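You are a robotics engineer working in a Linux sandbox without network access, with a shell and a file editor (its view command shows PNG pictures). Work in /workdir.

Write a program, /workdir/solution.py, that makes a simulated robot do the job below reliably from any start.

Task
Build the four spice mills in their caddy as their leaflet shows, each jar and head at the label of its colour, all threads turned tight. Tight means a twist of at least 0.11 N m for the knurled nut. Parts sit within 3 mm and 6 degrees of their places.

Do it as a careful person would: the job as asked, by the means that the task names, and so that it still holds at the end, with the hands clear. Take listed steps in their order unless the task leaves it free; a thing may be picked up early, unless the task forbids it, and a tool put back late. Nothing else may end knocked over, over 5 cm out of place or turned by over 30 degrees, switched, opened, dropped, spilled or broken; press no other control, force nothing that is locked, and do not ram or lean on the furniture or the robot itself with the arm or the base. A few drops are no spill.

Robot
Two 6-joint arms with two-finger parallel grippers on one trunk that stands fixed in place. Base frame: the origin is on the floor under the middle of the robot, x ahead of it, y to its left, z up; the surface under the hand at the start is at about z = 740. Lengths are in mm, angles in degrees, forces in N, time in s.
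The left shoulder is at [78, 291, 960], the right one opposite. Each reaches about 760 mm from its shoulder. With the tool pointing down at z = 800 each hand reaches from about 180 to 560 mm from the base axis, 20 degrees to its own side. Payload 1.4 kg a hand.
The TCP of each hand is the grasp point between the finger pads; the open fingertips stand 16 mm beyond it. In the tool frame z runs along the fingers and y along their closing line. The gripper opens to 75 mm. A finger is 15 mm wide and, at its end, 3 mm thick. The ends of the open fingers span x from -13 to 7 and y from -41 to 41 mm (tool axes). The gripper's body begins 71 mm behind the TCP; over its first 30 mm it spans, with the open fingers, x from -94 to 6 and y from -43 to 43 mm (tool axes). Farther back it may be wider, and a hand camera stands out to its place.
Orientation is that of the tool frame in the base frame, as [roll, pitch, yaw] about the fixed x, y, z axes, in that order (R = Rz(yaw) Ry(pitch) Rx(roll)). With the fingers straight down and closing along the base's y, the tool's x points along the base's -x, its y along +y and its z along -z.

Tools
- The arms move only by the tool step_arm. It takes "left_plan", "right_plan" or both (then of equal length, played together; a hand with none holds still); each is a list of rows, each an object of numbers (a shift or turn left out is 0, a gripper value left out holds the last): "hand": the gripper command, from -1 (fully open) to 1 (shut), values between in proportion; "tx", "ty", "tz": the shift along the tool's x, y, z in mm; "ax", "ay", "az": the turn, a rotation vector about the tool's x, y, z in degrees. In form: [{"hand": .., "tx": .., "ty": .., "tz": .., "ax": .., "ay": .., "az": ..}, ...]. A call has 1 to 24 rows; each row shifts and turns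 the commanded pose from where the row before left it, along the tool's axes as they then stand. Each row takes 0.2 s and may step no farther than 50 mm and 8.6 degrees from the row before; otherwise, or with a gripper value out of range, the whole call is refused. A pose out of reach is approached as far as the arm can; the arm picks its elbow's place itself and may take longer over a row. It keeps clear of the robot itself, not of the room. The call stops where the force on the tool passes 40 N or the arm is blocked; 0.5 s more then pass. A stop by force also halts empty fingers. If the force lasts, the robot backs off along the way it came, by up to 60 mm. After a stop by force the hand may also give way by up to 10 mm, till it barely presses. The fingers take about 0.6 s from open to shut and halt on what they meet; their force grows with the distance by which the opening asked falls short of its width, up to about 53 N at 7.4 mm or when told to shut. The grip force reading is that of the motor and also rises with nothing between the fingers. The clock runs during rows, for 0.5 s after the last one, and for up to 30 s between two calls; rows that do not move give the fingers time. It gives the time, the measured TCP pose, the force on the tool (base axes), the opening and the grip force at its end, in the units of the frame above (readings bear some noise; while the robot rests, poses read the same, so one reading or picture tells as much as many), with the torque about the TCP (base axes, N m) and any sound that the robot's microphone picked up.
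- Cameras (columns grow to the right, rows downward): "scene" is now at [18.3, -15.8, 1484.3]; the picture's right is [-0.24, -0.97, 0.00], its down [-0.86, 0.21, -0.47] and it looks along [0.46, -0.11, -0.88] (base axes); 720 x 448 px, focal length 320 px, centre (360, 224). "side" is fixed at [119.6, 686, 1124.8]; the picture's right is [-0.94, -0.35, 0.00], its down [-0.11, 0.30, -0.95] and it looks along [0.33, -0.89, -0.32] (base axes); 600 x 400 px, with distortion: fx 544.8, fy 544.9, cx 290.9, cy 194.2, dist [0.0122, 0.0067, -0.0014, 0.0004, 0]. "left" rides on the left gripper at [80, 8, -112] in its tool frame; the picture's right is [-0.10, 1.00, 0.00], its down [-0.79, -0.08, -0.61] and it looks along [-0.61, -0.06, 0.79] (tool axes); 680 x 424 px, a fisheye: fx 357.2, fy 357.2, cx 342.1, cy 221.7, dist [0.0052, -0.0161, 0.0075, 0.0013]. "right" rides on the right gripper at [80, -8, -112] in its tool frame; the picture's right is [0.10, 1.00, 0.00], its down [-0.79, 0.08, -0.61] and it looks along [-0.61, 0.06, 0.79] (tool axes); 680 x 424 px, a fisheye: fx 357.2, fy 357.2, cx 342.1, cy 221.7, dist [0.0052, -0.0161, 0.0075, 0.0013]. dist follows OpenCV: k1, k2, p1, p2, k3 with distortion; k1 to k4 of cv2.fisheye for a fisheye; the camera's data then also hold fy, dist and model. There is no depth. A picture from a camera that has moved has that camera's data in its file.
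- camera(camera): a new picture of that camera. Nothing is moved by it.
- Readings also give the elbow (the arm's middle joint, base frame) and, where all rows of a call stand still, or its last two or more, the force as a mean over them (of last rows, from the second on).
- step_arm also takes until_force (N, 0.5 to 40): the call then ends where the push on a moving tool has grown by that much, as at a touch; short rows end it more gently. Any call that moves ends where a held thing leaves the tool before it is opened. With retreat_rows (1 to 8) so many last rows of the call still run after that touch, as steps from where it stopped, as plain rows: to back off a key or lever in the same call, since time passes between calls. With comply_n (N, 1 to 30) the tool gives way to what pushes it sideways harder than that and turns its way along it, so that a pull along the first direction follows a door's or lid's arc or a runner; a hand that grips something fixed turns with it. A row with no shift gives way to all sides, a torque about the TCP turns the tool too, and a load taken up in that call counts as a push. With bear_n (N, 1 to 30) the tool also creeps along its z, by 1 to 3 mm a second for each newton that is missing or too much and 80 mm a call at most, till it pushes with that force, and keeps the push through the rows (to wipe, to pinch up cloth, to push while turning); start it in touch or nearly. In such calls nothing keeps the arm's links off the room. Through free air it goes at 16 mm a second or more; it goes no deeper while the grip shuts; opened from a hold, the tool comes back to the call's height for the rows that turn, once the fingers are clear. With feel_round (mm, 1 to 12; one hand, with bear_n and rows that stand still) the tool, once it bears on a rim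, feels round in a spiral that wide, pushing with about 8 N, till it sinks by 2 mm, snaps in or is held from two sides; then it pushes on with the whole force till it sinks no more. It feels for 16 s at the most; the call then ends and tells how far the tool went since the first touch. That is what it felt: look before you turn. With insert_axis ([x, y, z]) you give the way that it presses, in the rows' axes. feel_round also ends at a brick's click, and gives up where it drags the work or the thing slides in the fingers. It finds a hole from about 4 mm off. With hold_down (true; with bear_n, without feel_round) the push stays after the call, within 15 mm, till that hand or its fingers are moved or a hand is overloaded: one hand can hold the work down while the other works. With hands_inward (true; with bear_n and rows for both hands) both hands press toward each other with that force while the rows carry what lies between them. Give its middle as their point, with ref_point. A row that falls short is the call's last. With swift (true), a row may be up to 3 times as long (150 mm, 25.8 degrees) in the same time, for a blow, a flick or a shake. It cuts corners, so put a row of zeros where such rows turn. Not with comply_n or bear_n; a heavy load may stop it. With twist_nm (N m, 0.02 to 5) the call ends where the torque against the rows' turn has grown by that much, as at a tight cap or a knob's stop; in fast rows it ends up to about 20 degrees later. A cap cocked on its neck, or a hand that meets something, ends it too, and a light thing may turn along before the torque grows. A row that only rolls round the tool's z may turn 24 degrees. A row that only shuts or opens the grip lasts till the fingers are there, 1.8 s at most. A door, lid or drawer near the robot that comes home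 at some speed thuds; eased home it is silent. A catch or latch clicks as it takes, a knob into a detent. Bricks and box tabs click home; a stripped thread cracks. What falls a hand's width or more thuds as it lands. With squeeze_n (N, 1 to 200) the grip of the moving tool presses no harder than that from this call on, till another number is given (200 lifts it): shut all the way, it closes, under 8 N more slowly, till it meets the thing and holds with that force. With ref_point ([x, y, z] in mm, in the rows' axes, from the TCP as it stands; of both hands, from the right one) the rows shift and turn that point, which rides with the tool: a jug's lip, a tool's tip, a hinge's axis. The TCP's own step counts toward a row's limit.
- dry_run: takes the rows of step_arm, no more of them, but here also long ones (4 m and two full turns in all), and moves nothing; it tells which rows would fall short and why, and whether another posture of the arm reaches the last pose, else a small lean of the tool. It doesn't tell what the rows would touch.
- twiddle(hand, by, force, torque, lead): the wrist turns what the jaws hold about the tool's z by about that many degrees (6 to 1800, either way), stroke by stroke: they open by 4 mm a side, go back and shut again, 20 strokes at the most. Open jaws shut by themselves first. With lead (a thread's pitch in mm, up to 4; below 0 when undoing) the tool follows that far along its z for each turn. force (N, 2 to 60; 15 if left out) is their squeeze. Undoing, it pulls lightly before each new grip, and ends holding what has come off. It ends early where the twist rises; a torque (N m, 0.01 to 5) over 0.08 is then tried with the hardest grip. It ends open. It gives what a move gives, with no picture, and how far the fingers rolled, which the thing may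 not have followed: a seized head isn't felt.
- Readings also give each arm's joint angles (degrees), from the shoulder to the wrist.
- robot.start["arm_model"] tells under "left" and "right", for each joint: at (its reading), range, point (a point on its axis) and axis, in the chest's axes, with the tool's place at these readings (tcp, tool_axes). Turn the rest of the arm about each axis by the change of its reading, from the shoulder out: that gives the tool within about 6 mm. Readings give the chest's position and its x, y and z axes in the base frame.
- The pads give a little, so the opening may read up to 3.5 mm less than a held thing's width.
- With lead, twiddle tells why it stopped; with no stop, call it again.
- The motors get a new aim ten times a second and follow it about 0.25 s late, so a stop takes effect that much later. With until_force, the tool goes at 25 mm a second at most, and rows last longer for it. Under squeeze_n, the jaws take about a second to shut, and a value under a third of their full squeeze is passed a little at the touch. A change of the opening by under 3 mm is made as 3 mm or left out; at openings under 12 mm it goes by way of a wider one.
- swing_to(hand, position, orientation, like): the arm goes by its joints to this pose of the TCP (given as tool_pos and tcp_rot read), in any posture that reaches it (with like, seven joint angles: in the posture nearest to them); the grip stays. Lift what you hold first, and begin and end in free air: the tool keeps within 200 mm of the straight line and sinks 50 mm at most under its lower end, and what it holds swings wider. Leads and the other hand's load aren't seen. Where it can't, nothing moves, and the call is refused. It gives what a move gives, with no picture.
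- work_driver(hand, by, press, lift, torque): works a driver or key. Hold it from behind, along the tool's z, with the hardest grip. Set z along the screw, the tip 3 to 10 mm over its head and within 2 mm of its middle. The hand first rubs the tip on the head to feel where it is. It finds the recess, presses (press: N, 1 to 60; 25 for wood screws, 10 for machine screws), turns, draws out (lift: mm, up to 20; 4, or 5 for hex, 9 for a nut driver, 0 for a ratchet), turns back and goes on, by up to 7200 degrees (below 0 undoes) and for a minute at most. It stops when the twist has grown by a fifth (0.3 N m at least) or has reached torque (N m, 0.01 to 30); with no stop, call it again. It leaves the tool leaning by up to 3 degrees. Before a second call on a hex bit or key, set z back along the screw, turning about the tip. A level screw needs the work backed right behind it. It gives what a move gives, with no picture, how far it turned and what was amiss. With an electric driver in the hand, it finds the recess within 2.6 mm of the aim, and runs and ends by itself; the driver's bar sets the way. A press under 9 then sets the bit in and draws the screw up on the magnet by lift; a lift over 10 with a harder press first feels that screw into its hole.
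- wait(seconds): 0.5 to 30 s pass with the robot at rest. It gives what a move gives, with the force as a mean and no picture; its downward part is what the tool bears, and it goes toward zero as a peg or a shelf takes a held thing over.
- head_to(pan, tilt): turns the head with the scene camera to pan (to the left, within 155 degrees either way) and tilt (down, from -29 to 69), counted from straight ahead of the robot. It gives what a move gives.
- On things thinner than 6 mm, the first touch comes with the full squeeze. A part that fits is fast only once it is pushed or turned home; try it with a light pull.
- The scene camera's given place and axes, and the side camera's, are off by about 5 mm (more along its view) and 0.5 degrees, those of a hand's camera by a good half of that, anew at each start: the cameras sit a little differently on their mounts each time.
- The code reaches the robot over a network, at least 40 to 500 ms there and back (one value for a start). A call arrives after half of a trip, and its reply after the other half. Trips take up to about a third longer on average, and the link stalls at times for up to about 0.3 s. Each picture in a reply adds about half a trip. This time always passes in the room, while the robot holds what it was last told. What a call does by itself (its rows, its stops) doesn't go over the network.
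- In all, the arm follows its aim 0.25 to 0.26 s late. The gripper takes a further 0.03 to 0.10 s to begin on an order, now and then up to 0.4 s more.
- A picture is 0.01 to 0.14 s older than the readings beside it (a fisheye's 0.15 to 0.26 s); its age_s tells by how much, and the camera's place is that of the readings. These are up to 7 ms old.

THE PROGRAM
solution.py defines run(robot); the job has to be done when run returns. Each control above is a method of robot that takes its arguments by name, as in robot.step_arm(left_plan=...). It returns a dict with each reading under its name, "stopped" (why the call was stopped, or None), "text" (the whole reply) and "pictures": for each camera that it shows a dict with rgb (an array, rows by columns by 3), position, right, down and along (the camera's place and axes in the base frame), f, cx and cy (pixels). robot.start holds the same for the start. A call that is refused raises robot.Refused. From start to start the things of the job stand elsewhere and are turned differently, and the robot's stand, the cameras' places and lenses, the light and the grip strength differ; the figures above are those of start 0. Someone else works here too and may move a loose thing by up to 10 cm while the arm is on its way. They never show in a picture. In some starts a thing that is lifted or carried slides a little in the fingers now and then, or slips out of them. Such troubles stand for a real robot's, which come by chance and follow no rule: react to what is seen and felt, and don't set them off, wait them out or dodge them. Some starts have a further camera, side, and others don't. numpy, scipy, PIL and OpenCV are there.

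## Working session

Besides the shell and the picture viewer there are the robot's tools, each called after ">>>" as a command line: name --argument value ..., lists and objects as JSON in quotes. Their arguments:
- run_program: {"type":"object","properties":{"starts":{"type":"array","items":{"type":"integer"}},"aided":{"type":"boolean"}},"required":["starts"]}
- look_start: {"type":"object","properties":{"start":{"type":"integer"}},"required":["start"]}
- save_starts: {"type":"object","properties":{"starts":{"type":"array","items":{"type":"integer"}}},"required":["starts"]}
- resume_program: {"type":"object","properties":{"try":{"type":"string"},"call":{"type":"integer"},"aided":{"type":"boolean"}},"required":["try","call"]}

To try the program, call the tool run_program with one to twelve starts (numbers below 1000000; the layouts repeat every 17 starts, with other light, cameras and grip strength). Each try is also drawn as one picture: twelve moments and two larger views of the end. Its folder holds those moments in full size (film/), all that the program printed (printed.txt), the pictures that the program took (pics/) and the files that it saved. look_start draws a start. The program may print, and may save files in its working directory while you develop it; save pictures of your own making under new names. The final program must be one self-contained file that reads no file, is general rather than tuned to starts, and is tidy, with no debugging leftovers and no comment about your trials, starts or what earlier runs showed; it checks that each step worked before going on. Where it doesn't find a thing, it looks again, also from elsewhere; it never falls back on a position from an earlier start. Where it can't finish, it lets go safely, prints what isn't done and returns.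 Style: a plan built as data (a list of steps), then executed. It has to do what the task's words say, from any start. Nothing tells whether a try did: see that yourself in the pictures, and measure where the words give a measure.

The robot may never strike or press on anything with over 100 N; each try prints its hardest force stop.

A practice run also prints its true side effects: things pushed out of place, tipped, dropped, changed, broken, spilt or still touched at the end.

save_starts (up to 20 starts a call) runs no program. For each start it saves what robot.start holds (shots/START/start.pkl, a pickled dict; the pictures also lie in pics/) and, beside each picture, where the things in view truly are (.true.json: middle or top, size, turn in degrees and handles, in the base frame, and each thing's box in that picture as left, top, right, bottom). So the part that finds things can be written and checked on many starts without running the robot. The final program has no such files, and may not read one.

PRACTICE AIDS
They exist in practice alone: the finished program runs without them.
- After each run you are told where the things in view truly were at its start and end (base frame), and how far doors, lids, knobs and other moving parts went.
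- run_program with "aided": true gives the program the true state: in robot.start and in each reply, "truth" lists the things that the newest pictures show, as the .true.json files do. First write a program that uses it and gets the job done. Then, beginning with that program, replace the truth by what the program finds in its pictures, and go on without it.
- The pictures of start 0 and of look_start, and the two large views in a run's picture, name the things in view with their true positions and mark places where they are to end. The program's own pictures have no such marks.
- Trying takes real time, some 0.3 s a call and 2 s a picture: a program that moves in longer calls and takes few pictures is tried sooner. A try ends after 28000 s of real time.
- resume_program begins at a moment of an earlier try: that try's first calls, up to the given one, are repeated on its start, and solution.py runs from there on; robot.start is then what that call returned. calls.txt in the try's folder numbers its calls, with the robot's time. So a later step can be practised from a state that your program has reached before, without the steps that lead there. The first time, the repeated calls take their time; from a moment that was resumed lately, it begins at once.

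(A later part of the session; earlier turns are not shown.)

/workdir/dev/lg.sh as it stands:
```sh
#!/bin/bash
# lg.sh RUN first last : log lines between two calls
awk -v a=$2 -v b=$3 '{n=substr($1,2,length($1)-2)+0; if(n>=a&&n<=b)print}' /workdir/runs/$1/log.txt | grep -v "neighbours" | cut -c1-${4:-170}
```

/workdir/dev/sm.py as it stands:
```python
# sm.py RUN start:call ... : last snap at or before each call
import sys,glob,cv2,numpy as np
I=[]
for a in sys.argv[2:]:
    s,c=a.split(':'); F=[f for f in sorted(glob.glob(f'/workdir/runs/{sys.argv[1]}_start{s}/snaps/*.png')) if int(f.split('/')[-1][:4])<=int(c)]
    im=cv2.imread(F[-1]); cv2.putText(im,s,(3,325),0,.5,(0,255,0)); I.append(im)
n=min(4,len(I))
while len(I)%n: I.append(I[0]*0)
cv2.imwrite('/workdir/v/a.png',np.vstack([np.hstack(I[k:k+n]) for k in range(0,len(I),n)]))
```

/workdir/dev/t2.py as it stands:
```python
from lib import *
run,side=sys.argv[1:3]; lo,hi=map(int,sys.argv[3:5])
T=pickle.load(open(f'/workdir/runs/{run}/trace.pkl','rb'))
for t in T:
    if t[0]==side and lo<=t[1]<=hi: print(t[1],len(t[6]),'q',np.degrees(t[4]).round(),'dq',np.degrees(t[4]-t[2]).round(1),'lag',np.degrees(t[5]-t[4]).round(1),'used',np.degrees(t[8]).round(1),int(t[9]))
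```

```bash
cd /workdir && sed -n 1,261p src/45_find.py
```

```text
# ---------------------------------------------------------------- the things of the job

TABLE = 740.0
AREA = (200, 800, -620, 380)
FLOOR, RIM = 12.0, 29.0
POCKETS = 78.0 * np.array([1.5, 0.5, -0.5, -1.5])
LABELS = -40.0
QUARTERS = about_z(np.arange(4) * np.pi / 2)
COLOURS = {"blue": (40, 80, 160), "red": (165, 45, 45), "black": (50, 50, 50), "green": (50, 125, 65)}


def rectangle(x, y, half_x, half_y, height):
    corners = [(x + a * half_x, y + b * half_y, height) for a, b in ((1, 1), (-1, 1), (-1, -1), (1, -1))]
    return [line(corners[k - 1], corners[k], count=5) for k in range(4)]


def pocket_wall(y, axes):
    """The top edges of a pocket's wall, each where it stands out against what lies behind."""
    return [line(axes @ (x, -24, RIM) + (0, y, 0), axes @ (x, 24, RIM) + (0, y, 0), axes @ unit(np.array([side, 0, 0.3])), 6)
            for x, side in ((24.7, 1), (29.5, -1))]


def jar_face(axes):
    edges = [((x, -18, z), (x, 18, z)) for x, z in ((22.5, 1.5), (21.3, 6.8), (22.6, 34.6), (22.6, 52.1))]
    edges += [((22.6, y, 35), (22.6, y, 52)) for y in (-18, 18)] + [((21, y, 8), (21, y, 64)) for y in (-21, 21)]
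    return [line(axes @ start, axes @ end, axes[:, 0], 6) for start, end in edges]


COLLAR = [rim(18.8, 91.3), rim(16.3, 91.3), rim(18.8, 79, 1), flanks((18.8, 79), (18.8, 91), 4), flanks((2.7, 96), (2.7, 118))]
GLASS = [edge for axes in QUARTERS for edge in jar_face(axes)]
OUTLINES = {
    "jar": COLLAR + GLASS,
    "ring": [rim(15.3, 17), rim(11.6, 17), rim(15.3, 0.7, 1), flanks((15.3, 1), (15.3, 17), 5)],
    "cone": [rim(7.45, 26, count=24), rim(3.3, 26, count=16), rim(10.1, 0, 1, 32),
             flanks((10.1, 0), (8.4, 15), 5), flanks((7.45, 16), (7.45, 26), 4)],
    "head": [rim(21.8, 30, 1, 40), rim(22.6, 28.9, 1, 40), rim(22.55, 29.5, -1, 64), rim(3, 30, count=16),
             rim(22.55, 0, 1, 64), flanks((22.6, 0), (22.6, 28))],
    "nut": [rim(7.9, 13.6, count=32), rim(11, 10.25, 1, 32, 1.0), rim(10.7, 0, 1, 32),
            flanks((10.7, 0), (11, 10.25), 3), flanks((11, 10.25), (7.9, 13.6), 2)],
    "caddy": [edge for y in POCKETS for axes in QUARTERS for edge in pocket_wall(y, axes)]
    + [edge for y in POCKETS for edge in rectangle(LABELS, y, 7.8, 30.8, FLOOR)],
}
HOLES = [shifted(rim(1.6, 30, count=8), 16.9 * outward) for outward in about_z(np.arange(12) * 30 * DEG)[:, 0]]
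# Solids: middle and half of the length, half width, rounding, bottom, top.
SOLIDS = {
    "jar": [(0, 21, 21, 1.5, 0, 77), (0, 0, 0, 18.8, 77, 91.3), (0, 0, 0, 2.7, 91, 119.5)],
    "ring": [(0, 0, 0, 15.2, 0, 17)],
    "cone": [(0, 0, 0, 9.8, 0, 5), (0, 0, 0, 8.3, 5, 15), (0, 0, 0, 7.3, 15, 26)],
    "head": [(0, 0, 0, 22.6, 0, 30)],
    "nut": [(0, 0, 0, 11, 0, 10.5), (0, 0, 0, 8.5, 10, 14)],
    "caddy": [(0, 29.5, 146.5, 0, 0, RIM), (-8, 43, 156, 0, 0, FLOOR)],
    "leaflet": [(77, 80, 215, 0, -100, 310)],
    "bench": [(0, 150, 500, 0, -300, 0)],
    "wall": [(150, 150, 700, 0, -100, 900)],
}
TOPS = {"jar": (91.3, [18.8, 16.3]), "head": (30, [22.5]), "ring": (17, [15.2, 11.2]), "cone": (26, [7.3, 3.2]), "nut": (12.5, [7.6, 11])}


class Thing:
    """A thing of a kind, with the place of its foot's middle, its axes and the things that it stands on."""

    colour, supports, seen = None, (), 0

    def __init__(self, kind, place, axes=np.eye(3), score=0.0):
        self.kind, self.place, self.axes, self.score = kind, np.array(place, float), axes, score

    def __str__(self):
        return f"{self.colour} {self.kind}" if self.colour else self.kind

    @property
    def yaw(self):
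        return np.arctan2(self.axes[1, 0], self.axes[0, 0])

    def distance(self, points):
        local = (points - self.place).reshape(-1, 3).astype(np.float32)
        x, y, z = self.axes.T.astype(np.float32) @ local.T
        nearest = np.inf
        for middle, half_x, half_y, rounding, bottom, top in SOLIDS[self.kind]:
            a, b = np.abs(x - middle) - half_x, np.abs(y) - half_y
            aside = np.sqrt(np.maximum(a, 0) ** 2 + np.maximum(b, 0) ** 2) + np.minimum(np.maximum(a, b), 0) - rounding
            nearest = np.minimum(nearest, np.maximum(aside, np.maximum(bottom - z, z - top)))
        return nearest.reshape(np.shape(points)[:-1])

    def hull(self):
        """Points on its surface."""
        outward = circle(1, 0, 12)[1]
        return np.concatenate([outward * (rounding + 1.3 * half) + height * UP
                               for _, half, _, rounding, bottom, top in SOLIDS[self.kind] for height in (bottom, top)])

    def balls(self):
        return np.pad(self.place + self.hull() @ self.axes.T, ((0, 0), (0, 1)))


def covered_by(things):
    """A test of which points these things hide from a view."""
    def hidden(view, points):
        probes = points + np.geomspace(1.5, 220, 26)[:, None, None] * unit(view.place - points)
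        probes = np.where(np.linalg.norm(probes - points, axis=-1, keepdims=True) < np.linalg.norm(view.place - points[0]), probes, view.place)
        return np.any([(thing.distance(probes) < -1.0).any(0) for thing in things] + [np.zeros(len(points), bool)], 0)
    return hidden


def nearby(views, place, reach=430):
    return [view for view in views if np.linalg.norm(view.place - place) < reach]


def refine(thing, views, sideways=3.0, upward=0.0, edges=None, hidden=None):
    """Move and turn a standing thing to where its outline fits several views best."""
    edges = edges or OUTLINES[thing.kind]
    turning = {"jar": 3.0, "caddy": 1.0}.get(thing.kind, 0.0) * DEG * (edges is not COLLAR)
    for reach, rise, step in ((sideways, upward, 1.0), (0.75, min(upward, 0.75), 0.25)):
        match = Match(edges, views, thing.place, thing.axes, hidden)
        places = thing.place + lattice(span(reach, step), span(reach, step), span(rise, step))
        thing.place = places[match(places, thing.axes).argmax()]
        axes = about_z(span(1, 0.1) * turning) @ thing.axes
        scores = match(np.tile(thing.place, (len(axes), 1)), axes)
        thing.axes, thing.score = axes[scores.argmax()], scores.max()
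    thing.seen = len(match.terms)
    return thing


def fit(thing, view, doubts, reach=4.0, hidden=None, frame=np.eye(3)):
    """The thing at that pose, near its present one, which fits a close view best.

    `doubts` tell how well its place (mm) and its turn (degrees) along the axes of `frame` are known.
    """
    edges = OUTLINES[thing.kind]
    doubts = np.array(doubts) * [1, 1, 1, DEG, DEG, DEG] + 1e-9
    middle, own = SOLIDS[thing.kind][0][5] / 2 * UP, thing.axes
    sight = (view.place - thing.place - own @ middle) @ frame
    sight, pixel = unit(sight), np.linalg.norm(sight) / view.focal[0]
    firmness = sight / doubts[:3] ** 2

    def poses(changes):
        axes = turn(changes[:, 3:] @ frame.T) @ own
        return thing.place + changes[:, :3] @ frame.T + (own - axes) @ middle, axes

    def merit(match, changes):
        return 8 * match(*poses(changes)) - 2 * np.log1p((changes / doubts) ** 2 / 4).sum(1)

    def match_at(change):
        place, axes = poses(change[None])
        return Match(edges, [view], place[0], axes[0], hidden)

    def shifts(aside, along=0.0):
        steps = lattice(span(aside, 1.2 * pixel), span(aside, 1.2 * pixel), span(along, 5 * pixel))
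        across = steps[:, :2] @ np.linalg.svd(sight[None])[2][1:]
        return np.pad(across + np.outer(steps[:, 2] - across @ firmness / (sight @ firmness), sight), ((0, 0), (0, 3)))

    changes = shifts(reach, min(2.5 / np.sqrt(sight @ firmness), 8))
    mean = changes[merit(match_at(np.zeros(6)), changes).argmax()]
    if thing.kind == "head":
        edges, changes, trials = edges + HOLES, mean + shifts(1.2), []
        for own in thing.axes @ about_z(np.arange(0, 30, 1.5) * DEG):
            merits = merit(match_at(mean), changes)
            trials.append((merits.max(), own, changes[merits.argmax()]))
        _, own, mean = max(trials, key=lambda trial: trial[0])
    match, chance = match_at(mean), np.random.default_rng(0)
    spread = np.diag(np.minimum(doubts, [0.8] * 3 + [4 * DEG] * 3) ** 2)
    for _ in range(14):
        changes = mean + chance.standard_normal((240, 6)) @ np.linalg.cholesky(spread + np.diag((0.01 * doubts) ** 2)).T
        best = changes[np.argsort(-merit(match, changes))[:30]]
        mean, spread = best.mean(0), 0.3 * spread + 0.7 * (best - mean).T @ (best - mean) / len(best)
    place, axes = poses(mean[None])
    found = Thing(thing.kind, place[0], axes[0], match(place, axes)[0])
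    found.seen = len(match.terms)
    return found


def fit_slid(held, view):
    """A held thing that may have slid or swung between the fingers, at the pose that fits the hand's view best."""
    trials = []
    for swing in span(32, 4) * DEG:
        rot = turn(swing * view.tool[:, 1])
        place, axes = view.tcp + rot @ (held.place - view.tcp), rot @ held.axes
        places = place + lattice(span(10, 0.7), [0], span(14, 0.7)) @ view.tool.T
        scores = Match(OUTLINES[held.kind], [view], place, axes)(places, axes)
        trials.append(Thing(held.kind, places[scores.argmax()], axes, scores.max()))
    return fit(max(trials, key=lambda trial: trial.score), view, (1.5, 0.4, 1.5, 0.4, 3, 0), 1.0, frame=view.tool)


def jar_axes(jar, views):
    turns = about_z(np.arange(-45, 45, 2.0) * DEG)
    return turns[np.argmax([Match(GLASS, views, jar.place, axes)(jar.place[None], axes)[0] for axes in turns])]


def level_cells(area, cell, height):
    return np.dstack(np.meshgrid(np.arange(*area[:2], cell), np.arange(*area[2:], cell), [height], indexing="ij"))


def level_field(views, height, area, cell):
    """The edges of all views, laid on one level and averaged."""
    cells, total, count = level_cells(area, cell, height), 0, 0
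    for view in views:
        pixels = view.project(cells)
        near = np.linalg.norm(cells - view.place, axis=-1) < 450
        seen = cv2.erode((view.shows(pixels) & near).astype(np.uint8), np.ones((5, 5)))
        total, count = total + edge_field(sample(view.rgb, pixels), 0.8, 3.0, 0.05) * seen[..., None], count + seen
    return cells, total / (count[..., None] + 2.0).astype(np.float32)


def correlate(field, points, tangents, cell):
    """Support, at each cell, of level edges about that cell."""
    half = int(np.abs(points[:, :2]).max() / cell) + 4
    kernel = np.zeros((2 * half + 1, 2 * half + 1, 2), np.float32)
    y, x = tangents[:, :2].T
    np.add.at(kernel, tuple((points[:, :2] / cell + half).round().astype(int).T), np.stack([y * y - x * x, -2 * x * y], -1))
    kernel = cv2.GaussianBlur(kernel, (0, 0), 0.7) / len(points)
    return sum(cv2.filter2D(field[..., k], -1, kernel[..., k], borderType=cv2.BORDER_CONSTANT) for k in (0, 1))


def candidates(kind, views, area, known, screens=(), count=10, upward=0.0, cell=1.25):
    """The likeliest standing things of a kind, the best first; known things and other screens may hide them."""
    height, radii = TOPS[kind]
    cells, field = level_field(views, TABLE + height, area, cell)
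    support = correlate(field, *outline([rim(radius, 0, count=120) for radius in radii], UP), cell)
    peaks = np.argwhere(support == ndimage.maximum_filter(support, 15))
    found = []
    for row, column in peaks[np.argsort(-support[tuple(peaks.T)])]:
        thing = Thing(kind, cells[row, column] - height * UP)
        if len(found) == count or any(other.distance(thing.place + 5 * UP) < 0.6 * max(radii) for other in [*known, *found]):
            continue
        near = nearby(views, thing.place)
        hidden = covered_by([other for other in [*known, *screens] if 0 < other.distance(thing.place + 5 * UP) < 220])
        if kind == "jar":
            thing.axes = jar_axes(refine(thing, near, 3, upward, COLLAR), near)
        found.append(refine(thing, near, 3, upward, hidden=hidden))
    return sorted(found, key=lambda thing: -thing.score)


def find_caddy(views, upward=8.0, cell=1.5):
    found = []
    for height in span(upward, 4):
        cells, field = level_field(views, TABLE + height + RIM, AREA, cell)
        points, tangents = outline(OUTLINES["caddy"], 1000 * UP)
        rims = points[:, 2] > 20
        for axes in about_z(span(45, 1.5) * DEG):
            support = correlate(field, points[rims] @ axes.T, tangents[rims] @ axes.T, cell)
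            found.append(Thing("caddy", cells.reshape(-1, 3)[support.argmax()] - RIM * UP, axes, support.max()))
    caddy = max(found, key=lambda thing: thing.score)
    return refine(caddy, nearby(views, caddy.place), 7, 4 if upward else 0)


def colour_at(points, views, hidden):
    """The usual colour at some points, over the views that show them."""
    colours = [np.zeros((0, 3))]
    for view in views:
        pixels = view.project(points)
        colours.append(sample(view.rgb, pixels[None])[0][view.shows(pixels) & ~hidden(view, points)])
    return np.median(np.concatenate(colours), 0)


def name_colours(seen):
    """Share out the four colours' names among four colours seen."""
    def hue(rgb):
        logs = np.log(np.array(rgb, float) + 8)
        return logs - logs.mean(-1, keepdims=True)
    unlike = np.linalg.norm(hue(seen)[:, None] - 0.7 * hue(list(COLOURS.values())), axis=-1)
    return [list(COLOURS)[k] for k in linear_sum_assignment(unlike ** 2)[1]]
```

```bash
cd /workdir && grep -A32 "^\[279\] STOP" runs/025_start31/log.txt | cut -c1-200; cd dev; python t2.py 025_start31 right 272 281 | cut -c1-220; python sm.py 025 31:227 31:272 41:266 41:291
```

```text
[279] STOP time: 564.2
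left_tool_pos: [246.5, 466.4, 1006.8]
left_tcp_rot: [-179.4, 10.9, -166.2]
left_ft_force: [-0.6, -0.5, -0.2]
left_mean force: [-0.5, -0.89, -0.56]
left_moment: [0.01, -0.04, 0.07]
left_grip_width: 59.7
left_grasp_force: 0.1
left_joint angles: [-40.9, -4.7, 0.0, 102.0, 73.2, 84.5, -26.7]
left_elbow: [59.1, 298.9, 1223.0]
right_tool_pos: [475.7, -118.3, 821.2]
right_tcp_rot: [-179.3, 13.8, -179.1]
right_ft_force: [-0.7, -0.4, 0.0]
right_mean force: [-0.33, -0.02, -0.44]
right_moment: [0.01, -0.03, -0.01]
right_grip_width: 59.7
right_grasp_force: 0.0
right_joint angles: [23.7, 44.1, 0.0, 79.2, 44.2, 95.9, 22.3]
right_elbow: [245.9, -218.1, 1150.1]
right hand out of reach, approached as far as the arm can: row 1 (row 1: the arm can't take that pose from this posture; short by 0.0 mm and 4.0 degrees)
right joints allow a turn about the tool's z of: [90.0, -140.0]
chest position: [-0.1, -0.2, 959.9]
chest axes: [[1.0, 0.0, 0.0], [0.0, 1.0, 0.0], [0.0, 0.0, 1.0]]
head pan, tilt: [-1.9, 58.9]
[280] TROUBLE the right arm was stopped: right hand out of reach, approached as far as the arm can
[294] candidate jar [343.5 185.5 740. ] 0.36 2
[296] candidate jar [413.5 184.  740. ] 0.26 3
[299] candidate jar [ 469.5  -355.25  740.  ] 0.21 2
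[302] STOP time: 608.9
left_tool_pos: [246.7, 466.5, 1007.0]
left_tcp_rot: [-179.2, 10.9, -166.2]
left_ft_force: [-0.4, -1.0, -1.5]
left_moment: [0.04, 0.02, 0.0]
273 6 q [24. 42. 76. 49. 97. 24.] dq [ 0.   0.2 -0.2  0.3  0.4  1.5] lag [ 0.3  1.3 -1.6  1.   1.2  0.8] used [ 0.3  0.9 -1.8  1.3  1.   0.8] 0
274 8 q [24. 43. 75. 49. 97. 23.] dq [ 0.   1.  -1.   0.3  0.3 -1.1] lag [ 0.3  1.1 -1.2  0.8  0.9 -0.9] used [ 0.3  1.1 -1.8  1.   1.2 -0.8] 0
275 6 q [24. 43. 75. 49. 97. 24.] dq [ 0.   0.1  0.   0.3 -0.   1.3] lag [ 0.3  1.3 -1.3  1.3  0.9  0.6] used [ 0.3  1.  -1.2  1.3  0.9  0.8] 0
276 11 q [24. 45. 74. 50. 97. 24.] dq [ 0.   1.6 -1.2  0.6 -0.  -0.6] lag [ 0.3  1.2 -1.3  0.7  0.9 -0.8] used [ 0.3  1.1 -1.8  1.3  0.9 -0.8] 0
277 6 q [24. 46. 74. 50. 97. 23.] dq [ 0.   0.6 -0.5  0.   0.  -0.6] lag [ 0.2  1.2 -1.8  0.7  0.9 -0.5] used [ 0.3  0.9 -1.8  0.7  0.9 -0.8] 0
278 6 q [24. 44. 79. 44. 96. 22.] dq [-0.5 -1.7  5.6 -6.  -1.1 -0.7] lag [-0.4 -2.9  0.6 -1.6 -0.8 -0.7] used [-0.4 -2.8  0.6 -1.8 -0.9 -0.8] 0
```

```bash
cd /workdir && grep -H "^\(left\|right\) hand out of reach" runs/02[2-5]_start*/log.txt | sed 's/.log.txt:/ /; s/out of reach, approached as far as the arm can//' | cut -c6-260; cd dev; for a in "38 left 54 57" "40 left 54 57" "43 right 84 87" "33 right 1100 1104" "31 right 299 303"; do set -- $a; echo == $a; python t2.py 025_start$1 $2 $3 $4 | cut -c1-200; grep -A20 "STOP" ../runs/025_start$1/log.txt | grep -m1 "$2_joint"; done
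```

```text
022_start19 left hand : row 19 (row 19: the arm would meet the robot's body; short by 9.0 mm and 0.0 degrees)
025_start31 right hand : row 1 (row 1: the arm can't take that pose from this posture; short by 0.0 mm and 4.0 degrees)
025_start31 right hand : row 10 (row 10: the arm would meet the robot's body; short by 3.0 mm and 1.0 degrees)
025_start31 right hand : row 10 (row 10: the arm would meet the robot's body; short by 4.0 mm and 2.0 degrees)
025_start31 right hand : row 10 (row 10: the arm would meet the robot's body; short by 6.0 mm and 2.0 degrees)
025_start31 right hand : row 10 (row 10: the arm would meet the robot's body; short by 6.0 mm and 2.0 degrees)
025_start31 right hand : row 10 (row 10: the arm would meet the robot's body; short by 6.0 mm and 2.0 degrees)
025_start33 right hand : row 1 (row 1: the arm can't take that pose from this posture; short by 0.0 mm and 4.0 degrees)
025_start38 left hand : row 12 (row 12: the arm would meet the robot's body; short by 3.0 mm and 0.0 degrees)
025_start38 left hand : row 11 (row 11: the arm would meet the robot's body; short by 3.0 mm and 0.0 degrees)
025_start40 left hand : row 9 (row 9: the arm would meet the robot's body; short by 5.0 mm and 1.0 degrees)
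025_start43 right hand : row 20 (row 20: the arm would meet the robot's body; short by 6.0 mm and 1.0 degrees)
== 38 left 54 57
54 23 q [-40.  -6. 103.  69.  84. -23.] dq [-97.  -53.3  51.8   9.7 -28.  -56.3] lag [-0.6 -1.1  0.3  1.6 -1.1 -0.8] used [-0.4 -1.2  0.9  1.2 -0.9 -0.8] 0
left_joint angles: [-0.6, -20.7, 0.0, 143.2, 37.5, 89.7, -1.5]
== 40 left 54 57
54 23 q [-41.  -6. 102.  69.  84. -23.] dq [-97.2 -53.2  51.1  10.2 -28.2 -56.8] lag [-0.5 -1.1  0.8  1.2 -1.  -0.6] used [-0.4 -1.2  0.9  1.2 -0.9 -0.8] 0
left_joint angles: [-2.2, -33.0, 0.0, 142.4, 42.6, 83.4, -10.5]
== 43 right 84 87
84 20 q [31. 41. 66. 41. 89.  1.] dq [ 29.3  42.  -80.1  28.7 -35.  -54.8] lag [ 0.4  1.7 -1.4  1.5 -0.9 -0.9] used [ 0.4  1.6 -1.3  1.3 -0.9 -0.8] 0
right_joint angles: [-26.0, -49.3, 0.0, 137.8, 54.2, 77.3, -15.2]
== 33 right 1100 1104
1100 9 q [ 36.  57.  41.  63. 110.  36.] dq [-0.  -0.3 -0.5  0.6 -0.  -0. ] lag [-0.5 -3.3 -1.7  0.7  1.5 -0.7] used [-0.4 -2.6 -1.4  1.   1.  -0.8] 0
1102 6 q [ 35.  55.  45.  59. 111.  36.] dq [-0.1 -1.4  4.2 -4.1  0.6  0.2] lag [-0.3 -2.5  0.9 -1.4  0.9  0.9] used [-0.5 -2.6  0.9 -1.1  1.   0.8] 0
right_joint angles: [35.5, 55.5, 0.0, 44.7, 59.0, 110.9, 36.1]
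== 31 right 299 303
300 13 q [-34. -10. 136.  37.  84. -20.] dq [-27.9 -33.4  27.4   6.8  -9.3 -27.2] lag [-0.6 -1.2  1.  -1.5 -1.2 -0.7] used [-0.4 -1.1  1.  -1.5 -1.  -0.8] 0
right_joint angles: [23.7, 44.1, 0.0, 79.2, 44.2, 95.9, 22.3]
```

View /workdir/v/a.png

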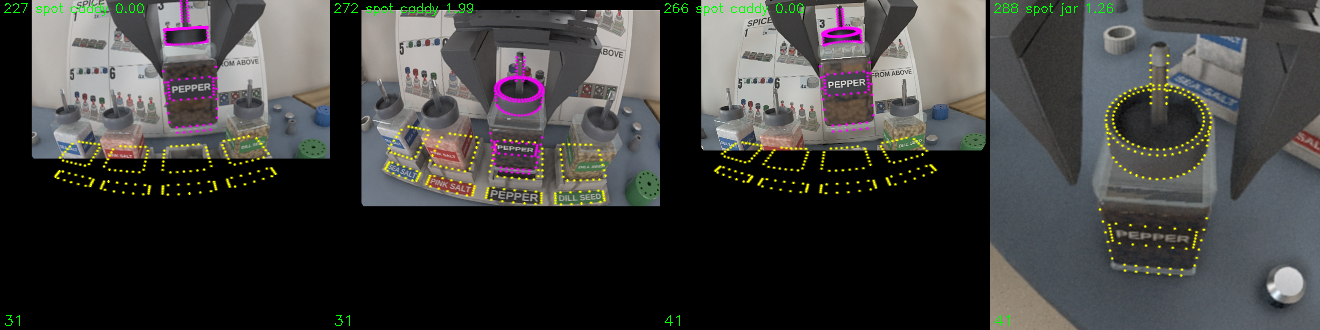

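```bash
cd /workdir && for a in 27:938 27:1502 28:737 28:1145 32:626 32:1228 32:1366 32:1651 36:118 36:210 36:916 41:90 41:291 43:581; do s=${a%:*}; c=${a#*:}; echo "== $a"; grep "^\[" runs/025_start$s/log.txt | awk -v a=$((c-9)) -v b=$((c-2)) '{n=substr($1,2,length($1)-2)+0; if(n>=a&&n<=b)print}' | grep -v "neighbours\|spot\|TIGHT W" | tail -2 | cut -c1-150; grep -A24 "^\[$((c-1))\] STOP" runs/025_start$s/log.txt | grep "grip_width\|sound\|heard" | tr '\n' ' '; echo; done
```

```text
== 27:938
[930] seating nut [ 0.05 -0.03 -0.24] height -0.14 slant 0.1 score 1.08
left_grip_width: 29.0 right_grip_width: 0.0 
== 27:1502
[1493] stroke -0.12 45 twists [0.06, 0.14, 0.33] held [1.44 0.   1.6 ] [0.03 0.24 0.23] F[-1.4  0.9  1.1] Mz-0.01 w20.8 g40.3  F[-4.4 -3.9 -2. ] Mz0.3
[1496] seating nut [-0.01  0.01 -0.02] height -0.14 slant 0.1 score 1.3
left_grip_width: 29.0 right_grip_width: 0.0 
== 28:737
[730] seating nut [-0.02  0.   -0.14] height 0.31 slant 0.1 score 1.51
left_grip_width: 29.5 right_grip_width: 0.0 
== 28:1145
[1136] stroke -0.16 45 twists [0.07, 0.12, 0.39] held [0.18 0.   0.93] [ 0.61  2.16 -0.01] F[-1.2 -1.   0.5] Mz-0.03 w20.6 g44.3  F[-3.7 -4.  -1.6] Mz
[1139] seating nut [-0.    0.    0.17] height 0.0 slant 0.0 score 1.32
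left_grip_width: 29.5 right_grip_width: 0.0 
== 32:626
[623] take miss [-1.12  0.26 -1.48  0.02  0.47 -0.35] F[ 2.5 -0.8 -0.8] Mz0.06 w38.8 g0.1 
[624] shut F[ 2.9 -1.2 -0.3] Mz0.02 w21.0 g27.5 
left_grip_width: 29.5 right_grip_width: 7.3 
== 32:1228
[1225] take miss [ 0.51 -0.29  0.41 -0.01 -0.23  0.3 ] F[-0.3  1.   2.5] Mz0.01 w37.5 g0.1 
[1226] shut F[ 0.  -0.9  2.2] Mz0.04 w20.9 g29.3 
left_grip_width: 29.5 right_grip_width: 0.0 
== 32:1366
[1358] stroke 2.67 35 twists [0.04] held [ 0.87 -0.    1.77] [1.75 1.37 0.02] F[-3.1 -0.5  0.8] Mz0.02 w20.6 g32.9  F[-0.3 -1.4  0.7] Mz0.04 w20.6 g33
[1361] seating nut [ 0.06 -0.03  0.37] height 3.04 slant 0.1 score 1.31
left_grip_width: 29.5 right_grip_width: 0.0 
== 32:1651
[1642] stroke -0.61 50 twists [0.22, 0.11] held [ 1.25 -0.    1.73] [ 1.31 -1.93 -0.1 ] F[-2.4  2.1  0.6] Mz-0.04 w20.9 g48.0  F[-4.6  1.6 -0.2] Mz0.1
[1645] seating nut [-0.   -0.01 -0.03] height -0.65 slant 0.1 score 1.34
left_grip_width: 0.0 right_grip_width: 14.0 
== 36:118
[115] take miss [ 0.16  0.46  0.54  0.04 -0.18 -0.59] F[ 1.   2.7 -0.7] Mz-0.01 w68.0 g0.1 
[116] shut F[ 1.   2.5 -0.2] Mz-0.05 w44.8 g27.8 
left_grip_width: 29.6 right_grip_width: 37.2 
== 36:210
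[207] take miss [ 0.26  0.1   1.79 -0.18 -0.29  1.43] F[ 0.7  0.  -0.9] Mz0.05 w67.7 g0.1 
[208] shut F[1.3 3.3 0.1] Mz0.02 w44.9 g28.0 
left_grip_width: 59.8 right_grip_width: 20.0 
== 36:916
[913] take miss [-0.52 -0.27 -0.29 -0.02  0.05  1.07] F[-0.3 -0.7  1.8] Mz0.04 w37.6 g0.1 
[914] shut F[-1.1  0.2  4. ] Mz0.04 w20.8 g28.2 
left_grip_width: 0.0 right_grip_width: 38.5 
== 41:90
[87] take miss [-0.7   0.54  0.31  0.26  0.34  0.05] F[ 2.3  0.5 -1.1] Mz0.05 w38.0 g0.0 
[88] shut F[ 3.   0.  -0.9] Mz0.04 w20.9 g28.5 
left_grip_width: 74.9 right_grip_width: 0.0 
== 41:291
[288] take miss [ 0.98 -0.44 -1.17 -0.02 -0.07  0.01] F[-0.3  0.6  1.3] Mz-0.01 w67.6 g0.0 
[289] shut F[0.8 0.6 3.8] Mz-0.03 w44.8 g29.0 
left_grip_width: 59.7 right_grip_width: 30.8 
== 43:581
[578] take miss [-0.12 -0.08 -0.61 -0.08  0.06 -0.27] F[0.2 0.7 1.6] Mz-0.03 w62.7 g0.1 
[579] shut F[ 0.3 -1.6  4.1] Mz-0.02 w44.8 g14.5 
left_grip_width: 28.8 right_grip_width: 32.8 
```

```bash
cd /workdir && dev/lg.sh 025_start41 235 330 200 | grep "^\[" | grep -v "lower\|load jar" | cut -c1-200; dev/lg.sh 025_start38 785 830 200 | grep "^\[" | cut -c1-220
```

```text
[239] spot caddy [-0.2  -0.19  0.06] -0.0 2.21
[247] seated [-0.53  1.06 -0.32] F[ 4.  -4.4 -2.9] Mz0.06 w44.8 g29.8 
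[250] spot caddy [ 0.88  0.58 -0.14] 0.1 2.11
[250] seating red jar [-0.24  0.37 -1.07] height -1.07 slant 0.2 score 1.32
[252] STEP 7 ('clear_way',) robot time 412.5 real 666
[252] STEP 8 ('mount', 'jar', 4) robot time 412.5 real 668
[252] CARRY black jar [627.   133.75 740.  ] to black left lean 55 [(-9, 105.0, 13.5), (-1, 85.0, 4.4)] 180 
[252] TIGHT WAY -0.0 least 20.0 at 2 of 65
[254] spot black jar [-0.48  0.73 -0.26] 0.0 1.32
[256] spot black jar [-0.09  0.49 -0.38] -0.4 1.11
[258] spot black jar [-0.17 -0.73  0.13] -1.1 0.94
[260] take miss [ 0.06 -0.6   0.93  0.03 -0.13 -0.21] F[-0.9  0.1  2.8] Mz-0.07 w55.9 g0.1 
[261] shut F[-0.7 -0.1  3.2] Mz0.02 w44.5 g30.1 
[263] lifted [45.12  0.   43.38] F[ 3.2 -1.5 -2.4] Mz-0.04 w44.5 g30.1 
[263] TIGHT WAY -2.7 least 21.3 at 60 of 63
[266] spot caddy [ 0. -0. -0.] 0.0 0.0
[266] TROUBLE the caddy is out of sight
[280] CARRY black jar [304.5  -54.25 740.  ] to black right lean 5 [(30, 65.0, 0.1), (-1, 65.0, 0.2)] 180 
[284] spot black jar [ 3.07 -2.75  0.2 ] 0.9 1.11
[286] spot black jar [ 0.33 -0.11 -0.19] 0.2 1.27
[288] spot black jar [ 0.13  0.15 -0.01] 0.3 1.26
[288] take miss [ 0.98 -0.44 -1.17 -0.02 -0.07  0.01] F[-0.3  0.6  1.3] Mz-0.01 w67.6 g0.0 
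[289] shut F[0.8 0.6 3.8] Mz-0.03 w44.8 g29.0 
[290] STOP time: 611.3
[291] TROUBLE the right arm was stopped: stopped in row 8 (right hand): the held thing left the tool; the commanded pose is now the measured one
[302] candidate jar [426.5  135.75 740.  ] 0.49 2
[304] candidate jar [293.   223.25 740.  ] 0.2 3
[309] candidate jar [345.   141.25 740.  ] 0.16 4
[789] stroke 0.23 35 twists [0.07, 0.04, 0.07, 0.07, 0.25, 0.31] held [ 0.56 -0.    0.74] [-0.14  1.02 -0.8 ] F[-2.2  0.4  0.2] Mz0.01 w20.8 g31.2  F[-3.4  0.9 -0.7] Mz0.31 w20.7 g30.6 
[793] spot blue head [-0.02  0.08  0.02] 0.0 1.6
[793] seating nut [-0.01  0.01 -0.32] height -0.09 slant 0.0 score 1.18
[794] STEP 23 ('mount', 'nut', 2) robot time 1206.2 real 2031
[794] CARRY nut [ 542.   -285.75  740.  ] to red right lean 10 [(0, 45.0, 1.4), (90, 45.0, 1.0)] 157 
[796] TIGHT WAY -3.6 least 19.4 at 48 of 49
[798] spot nut [ 0.19 -0.79 -0.3 ] 0.0 1.22
[799] STOP time: 1525.9
[800] TROUBLE the right arm was stopped: stopped in row 7 (right hand): the arm was blocked; the commanded pose is now the measured one
[801] CARRY nut [ 542.19 -286.54  739.7 ] to red right lean 10 [(-30, 45.0, 1.6), (90, 45.0, 1.0)] 157 
[801] TIGHT WAY -2.2 least 21.5 at 66 of 71
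[804] spot nut [ 0.18  1.14 -0.08] -0.0 1.26
[805] STOP time: 1537.4
[806] TROUBLE the right arm was stopped: stopped in row 5 (right hand): the arm was blocked (forearm on something outside); the commanded pose is now the measured one
[807] CARRY nut [ 542.37 -285.4   739.62] to black right lean 20 [(75, 105.0, 2.7), (112, 45.0, 1.4)] 180 
[807] TIGHT WAY -0.7 least 22.6 at 3 of 101
[810] spot nut [ 0.53 -0.8  -0.26] 0.0 1.28
[812] spot nut [0.35 0.43 0.29] 0.0 1.38
[814] spot nut [-0.18 -0.51 -0.11] 0.0 1.14
[815] take miss [-0.75  0.39  0.44  0.45  0.08  0.1 ] F[ 0.3 -0.4  0.9] Mz0.01 w37.0 g0.1 ['stops so far2']
[816] shut F[ 0.1 -1.4  4.1] Mz0.01 w20.9 g25.6 ['stops so far2']
[818] lifted [ 1.72  0.   20.06] F[ 0.4  0.  -1.4] Mz-0.01 w20.9 g26.3 ['stops so far2']
[820] load nut [-0.89 -0.01  0.5 ] [-0.01 -1.2   0.  ] 1.52 20.9
[820] spot black head [ 0.2  -0.84  0.23] 3.0 1.62
[823] load nut [ 0.13  0.05 -0.08] [ 0.   -0.06  0.  ] 1.58 20.9
[823] spot black head [0.07 1.08 0.65] 0.0 1.46
[825] load nut [-0.07  0.01  0.01] [ 0.   -0.16  0.  ] 1.55 20.9
[825] spot black head [-0.05 -0.28  0.08] 0.0 1.63
[826] lower 4.5 (0, 0) [-0.07  0.09  3.31] F[-0.5 -0.7  0.1] Mz-0.03 w20.9 g26.6 ['stops so far2']
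[827] lower -2.5 (0, 0) [ 0.26  0.44 -0.31] F[ 1.3 -1.1  5. ] Mz0.0 w20.9 g26.0 ['stops so far2']
[828] lower -4.5 (0, 0) [ 0.26 -0.03 -0.7 ] F[-0.8 -1.6  7.9] Mz-0.01 w20.9 g25.6 ['stops so far2']
[830] first turn [-0.19 -0.8   4.48] F[-2.9 -1.8  0.7] Mz0.05 w20.9 g26.3 ['stops so far2']
```

```bash
cd /workdir && for a in 27:880:960 27:1465:1520 28:700:760 28:1110:1160 32:1355:1385 32:1610:1675; do IFS=: read s a b <<<"$a"; echo == $s; dev/lg.sh 025_start$s $a $b 400 | grep "^\[" | grep "stroke\|TIGHTEN\|TROUBLE\|examined" | sed 's/ F\[[^]]*\] Mz[-0-9.]* w[0-9.]* g[0-9.]*  F/ F/; s/\[.stops so far..\]//g' | cut -c1-175; done
```

```text
== 27
[881] stroke 1.43 35 twists [0.04, 0.04, 0.08] held [-0.78  0.    1.35] [ 0.69 -0.36 -0.23] F[-4.7 -2.1  0. ] Mz0.08 w21.0 g31.8 
[890] stroke 1.22 35 twists [0.07, 0.1, 0.08] held [-0.01  0.    1.02] [ 0.68 -0.15 -0.42] F[-5.5 -2.5  0. ] Mz0.08 w20.6 g32.1 
[900] stroke 0.89 35 twists [0.03, 0.05, 0.05] held [-0.23  0.    1.09] [ 1.63 -0.72 -0.43] F[-5.  -1.2 -0.8] Mz0.05 w20.8 g31.4 
[909] stroke 0.45 35 twists [0.06, 0.07, 0.03] held [0.28 0.   1.42] [ 0.36 -0.7   0.02] F[-4.5 -1.8 -0.3] Mz0.03 w21.0 g32.0 
[919] stroke 0.19 35 twists [0.11, 0.07, 0.06] held [2.16 0.   1.98] [ 0.22 -0.18 -0.13] F[-5.3 -1.4 -0.8] Mz0.06 w20.8 g33.1 
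[927] stroke 0.11 35 twists [0.06, 0.11, 0.24] held [0.02 0.   1.49] [ 0.72 -0.13 -0.27] F[-5.8 -2.3  0.1] Mz0.24 w20.6 g31.6 
[938] TROUBLE the right arm was stopped: stopped in row 5 (right hand): the held thing left the tool; the commanded pose is now the measured one
[940] TIGHTEN right lean 20 22 arc 60 3.8
[949] stroke 0.08 35 twists [0.24, 0.28] held [0.65 0.   0.63] [-0.29 -0.42 -0.25] F[-5.4 -1.  -0.1] Mz0.28 w21.0 g36.1 
[955] TROUBLE the nut is not where it was
== 27
[1473] stroke 0.02 35 twists [0.08, 0.08, 0.05] held [1.01 0.   1.72] [ 0.87 -0.77 -0.45] F[-4.3 -3.7 -1.6] Mz0.05 w20.6 g32.3 
[1483] stroke -0.25 45 twists [0.06, 0.07, 0.05] held [-1.16  0.   -0.21] [ 1.19 -0.23 -0.21] F[-4.  -3.6  0.1] Mz0.05 w20.6 g39.7 
[1493] stroke -0.12 45 twists [0.06, 0.14, 0.33] held [1.44 0.   1.6 ] [0.03 0.24 0.23] F[-4.4 -3.9 -2. ] Mz0.33 w20.6 g39.3 
[1502] TROUBLE the right arm was stopped: stopped in row 5 (right hand): the held thing left the tool; the commanded pose is now the measured one
[1504] TIGHTEN right lean 40 30 arc 53 6.5
[1515] stroke -0.35 35 twists [0.31, 0.3] held [ 0.36 -0.    1.1 ] [ 1.78 -0.55  0.03] F[-3.7 -3.3  0.8] Mz0.3 w20.6 g33.3 
== 28
[702] stroke 1.45 35 twists [0.04, 0.08, 0.05, 0.03, 0.06] held [ 0.54 -0.    1.48] [-0.88  1.27 -0.83] F[-5.5 -1.1 -0.1] Mz0.06 w20.8 g31.7 
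[713] stroke 1.06 35 twists [0.05, 0.06, 0.05, 0.03, 0.02] held [ 0.76 -0.    1.61] [ 0.15  1.14 -0.34] F[-5.5 -1.1  0.1] Mz0.02 w20.8 g31.5 
[726] stroke 0.45 35 twists [0.05, 0.09, 0.03, 0.04, 0.03] held [ 0.27 -0.    3.61] [-0.89  1.28 -0.45] F[-4.9 -1.1 -0.8] Mz0.03 w20.6 g31.4 
[737] TROUBLE the right arm was stopped: stopped in row 6 (right hand): the held thing left the tool; the commanded pose is now the measured one
[739] TIGHTEN right lean 10 53 arc 143 1.3
[748] stroke 0.02 35 twists [0.24, 0.32] held [1.   0.   1.45] [ 0.15  0.22 -0.6 ] F[-4.4 -1.1 -0.2] Mz0.32 w20.7 g29.5 
== 28
[1119] stroke -0.09 45 twists [0.08, 0.09, 0.05] held [1.05 0.   2.43] [ 1.08  1.43 -0.24] F[-3.6 -3.  -2. ] Mz0.05 w20.6 g45.2 
[1128] stroke 0.04 45 twists [0.08, 0.04, 0.04] held [1.34 0.   2.17] [ 0.58  0.66 -0.41] F[-4.4 -3.4  0.7] Mz0.04 w20.6 g44.6 
[1136] stroke -0.16 45 twists [0.07, 0.12, 0.39] held [0.18 0.   0.93] [ 0.61  2.16 -0.01] F[-3.7 -4.  -1.6] Mz0.39 w20.7 g45.8 
[1145] TROUBLE the right arm was stopped: stopped in row 5 (right hand): the held thing left the tool; the commanded pose is now the measured one
[1147] TIGHTEN right lean 25 30 arc 53 4.4
[1156] stroke -0.25 35 twists [0.25, 0.26] held [-0.17  0.    0.28] [ 0.72  0.56 -0.45] F[-3.6 -3.7 -1.6] Mz0.26 w20.8 g31.4 
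== 32
[1358] stroke 2.67 35 twists [0.04] held [ 0.87 -0.    1.77] [1.75 1.37 0.02] F[-0.3 -1.4  0.7] Mz0.04 w20.6 g33.0 
[1366] TROUBLE the right arm was stopped: stopped in row 2 (right hand): the held thing left the tool; the commanded pose is now the measured one
[1368] TIGHTEN left lean 40 -7 arc 52 6.7
[1382] stroke 2.82 35 twists [0.05] held [-0.19 -0.   -0.32] [ 0.85 -0.48 -0.31] F[-6.5  2.8  0.9] Mz0.05 w20.7 g33.1 
== 32
[1611] stroke -0.61 50 twists [0.29, 0.11] held [ 2.23 -0.    2.08] [ 1.29 -3.36  0.09] F[-4.6  0.3 -1. ] Mz0.11 w20.6 g46.0 
[1619] stroke -0.65 50 twists [0.26, 0.15] held [ 0.53 -0.    0.59] [ 0.69 -1.76  0.25] F[-5.5  2.   0.7] Mz0.15 w20.6 g46.4 
[1628] stroke -0.67 50 twists [0.28, 0.15] held [ 2.63 -0.    2.56] [ 0.63 -1.62  0.39] F[-3.8  0.1 -0.6] Mz0.15 w20.6 g46.3 
[1635] stroke -0.63 50 twists [0.24, 0.18] held [-0.2 -0.   0.8] [ 1.1  -1.97 -0.27] F[-6.8  2.5  0.6] Mz0.18 w20.7 g46.2 
[1642] stroke -0.61 50 twists [0.22, 0.11] held [ 1.25 -0.    1.73] [ 1.31 -1.93 -0.1 ] F[-4.6  1.6 -0.2] Mz0.11 w20.7 g47.4 
[1651] TROUBLE the left arm was stopped: stopped in row 7 (left hand): the held thing left the tool; the commanded pose is now the measured one
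[1653] TIGHTEN right lean 35 52 arc 60 7.6
[1668] stroke -0.5 35 twists [0.27, 0.28] held [-1.71 -0.   -0.3 ] [ 1.35  0.73 -1.14] F[-3.3 -3.8 -0.1] Mz0.28 w20.9 g36.4 
```

```bash
cd /workdir && grep -A24 "^\[799\] STOP\|^\[805\] STOP" runs/025_start38/log.txt | grep "right_\|stopped" | cut -c1-200; ls runs/025_start38 runs/025_start38/film | head -80 | tr '\n' ' '; ls runs/025_start38/pics | awk -F_ '$1+0>790 && $1+0<815' | tr '\n' ' '
```

```text
right_tool_pos: [536.2, -279.1, 819.5]
right_tcp_rot: [179.2, 10.2, 179.4]
right_ft_force: [-0.4, 0.0, 0.1]
right_moment: [-0.03, 0.07, 0.0]
right_grip_width: 38.9
right_grasp_force: 0.1
right_joint angles: [2.1, 53.1, 0.0, 63.3, 53.4, 89.7, 2.7]
right_elbow: [291.1, -291.0, 1119.2]
stopped in row 7 (right hand): the arm was blocked; the commanded pose is now the measured one
[800] TROUBLE the right arm was stopped: stopped in row 7 (right hand): the arm was blocked; the commanded pose is now the measured one
right_tool_pos: [539.2, -279.0, 813.6]
right_tcp_rot: [179.0, 9.9, 149.0]
right_ft_force: [0.7, 0.7, -0.1]
right_moment: [0.0, 0.03, 0.01]
right_grip_width: 38.0
right_grasp_force: 0.1
right_joint angles: [1.3, 53.9, 0.0, 63.0, 54.2, 94.4, 31.9]
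right_elbow: [293.2, -294.9, 1115.9]
stopped in row 5 (right hand): the arm was blocked (forearm on something outside); the commanded pose is now the measured one
[806] TROUBLE the right arm was stopped: stopped in row 5 (right hand): the arm was blocked (forearm on something outside); the commanded pose is now the measured one
runs/025_start38: calls.txt film film.png log.txt pics printed.txt snaps solution.py state_0000.pkl state_0057.pkl state_0116.pkl state_0201.pkl state_0231.pkl state_0258.pkl state_0291.pkl state_0330.pkl state_0353.pkl state_0381.pkl state_0409.pkl state_0436.pkl state_0459.pkl state_0481.pkl state_0509.pkl state_0535.pkl state_0558.pkl state_0585.pkl state_0613.pkl state_0636.pkl state_0680.pkl state_0794.pkl state_0800.pkl state_0806.pkl state_0841.pkl state_0960.pkl state_1016.pkl state_1143.pkl state_1197.pkl state_1308.pkl state_1310.pkl trace.pkl  runs/025_start38/film: 00_0s.png 01_59s.png 02_135s.png 03_219s.png 04_363s.png 05_582s.png 06_935s.png 07_1157s.png 08_1430s.png 09_1759s.png 10_2173s.png 11_2570s.png 796_left.json 796_left.png 811_left.json 811_left.png 
```

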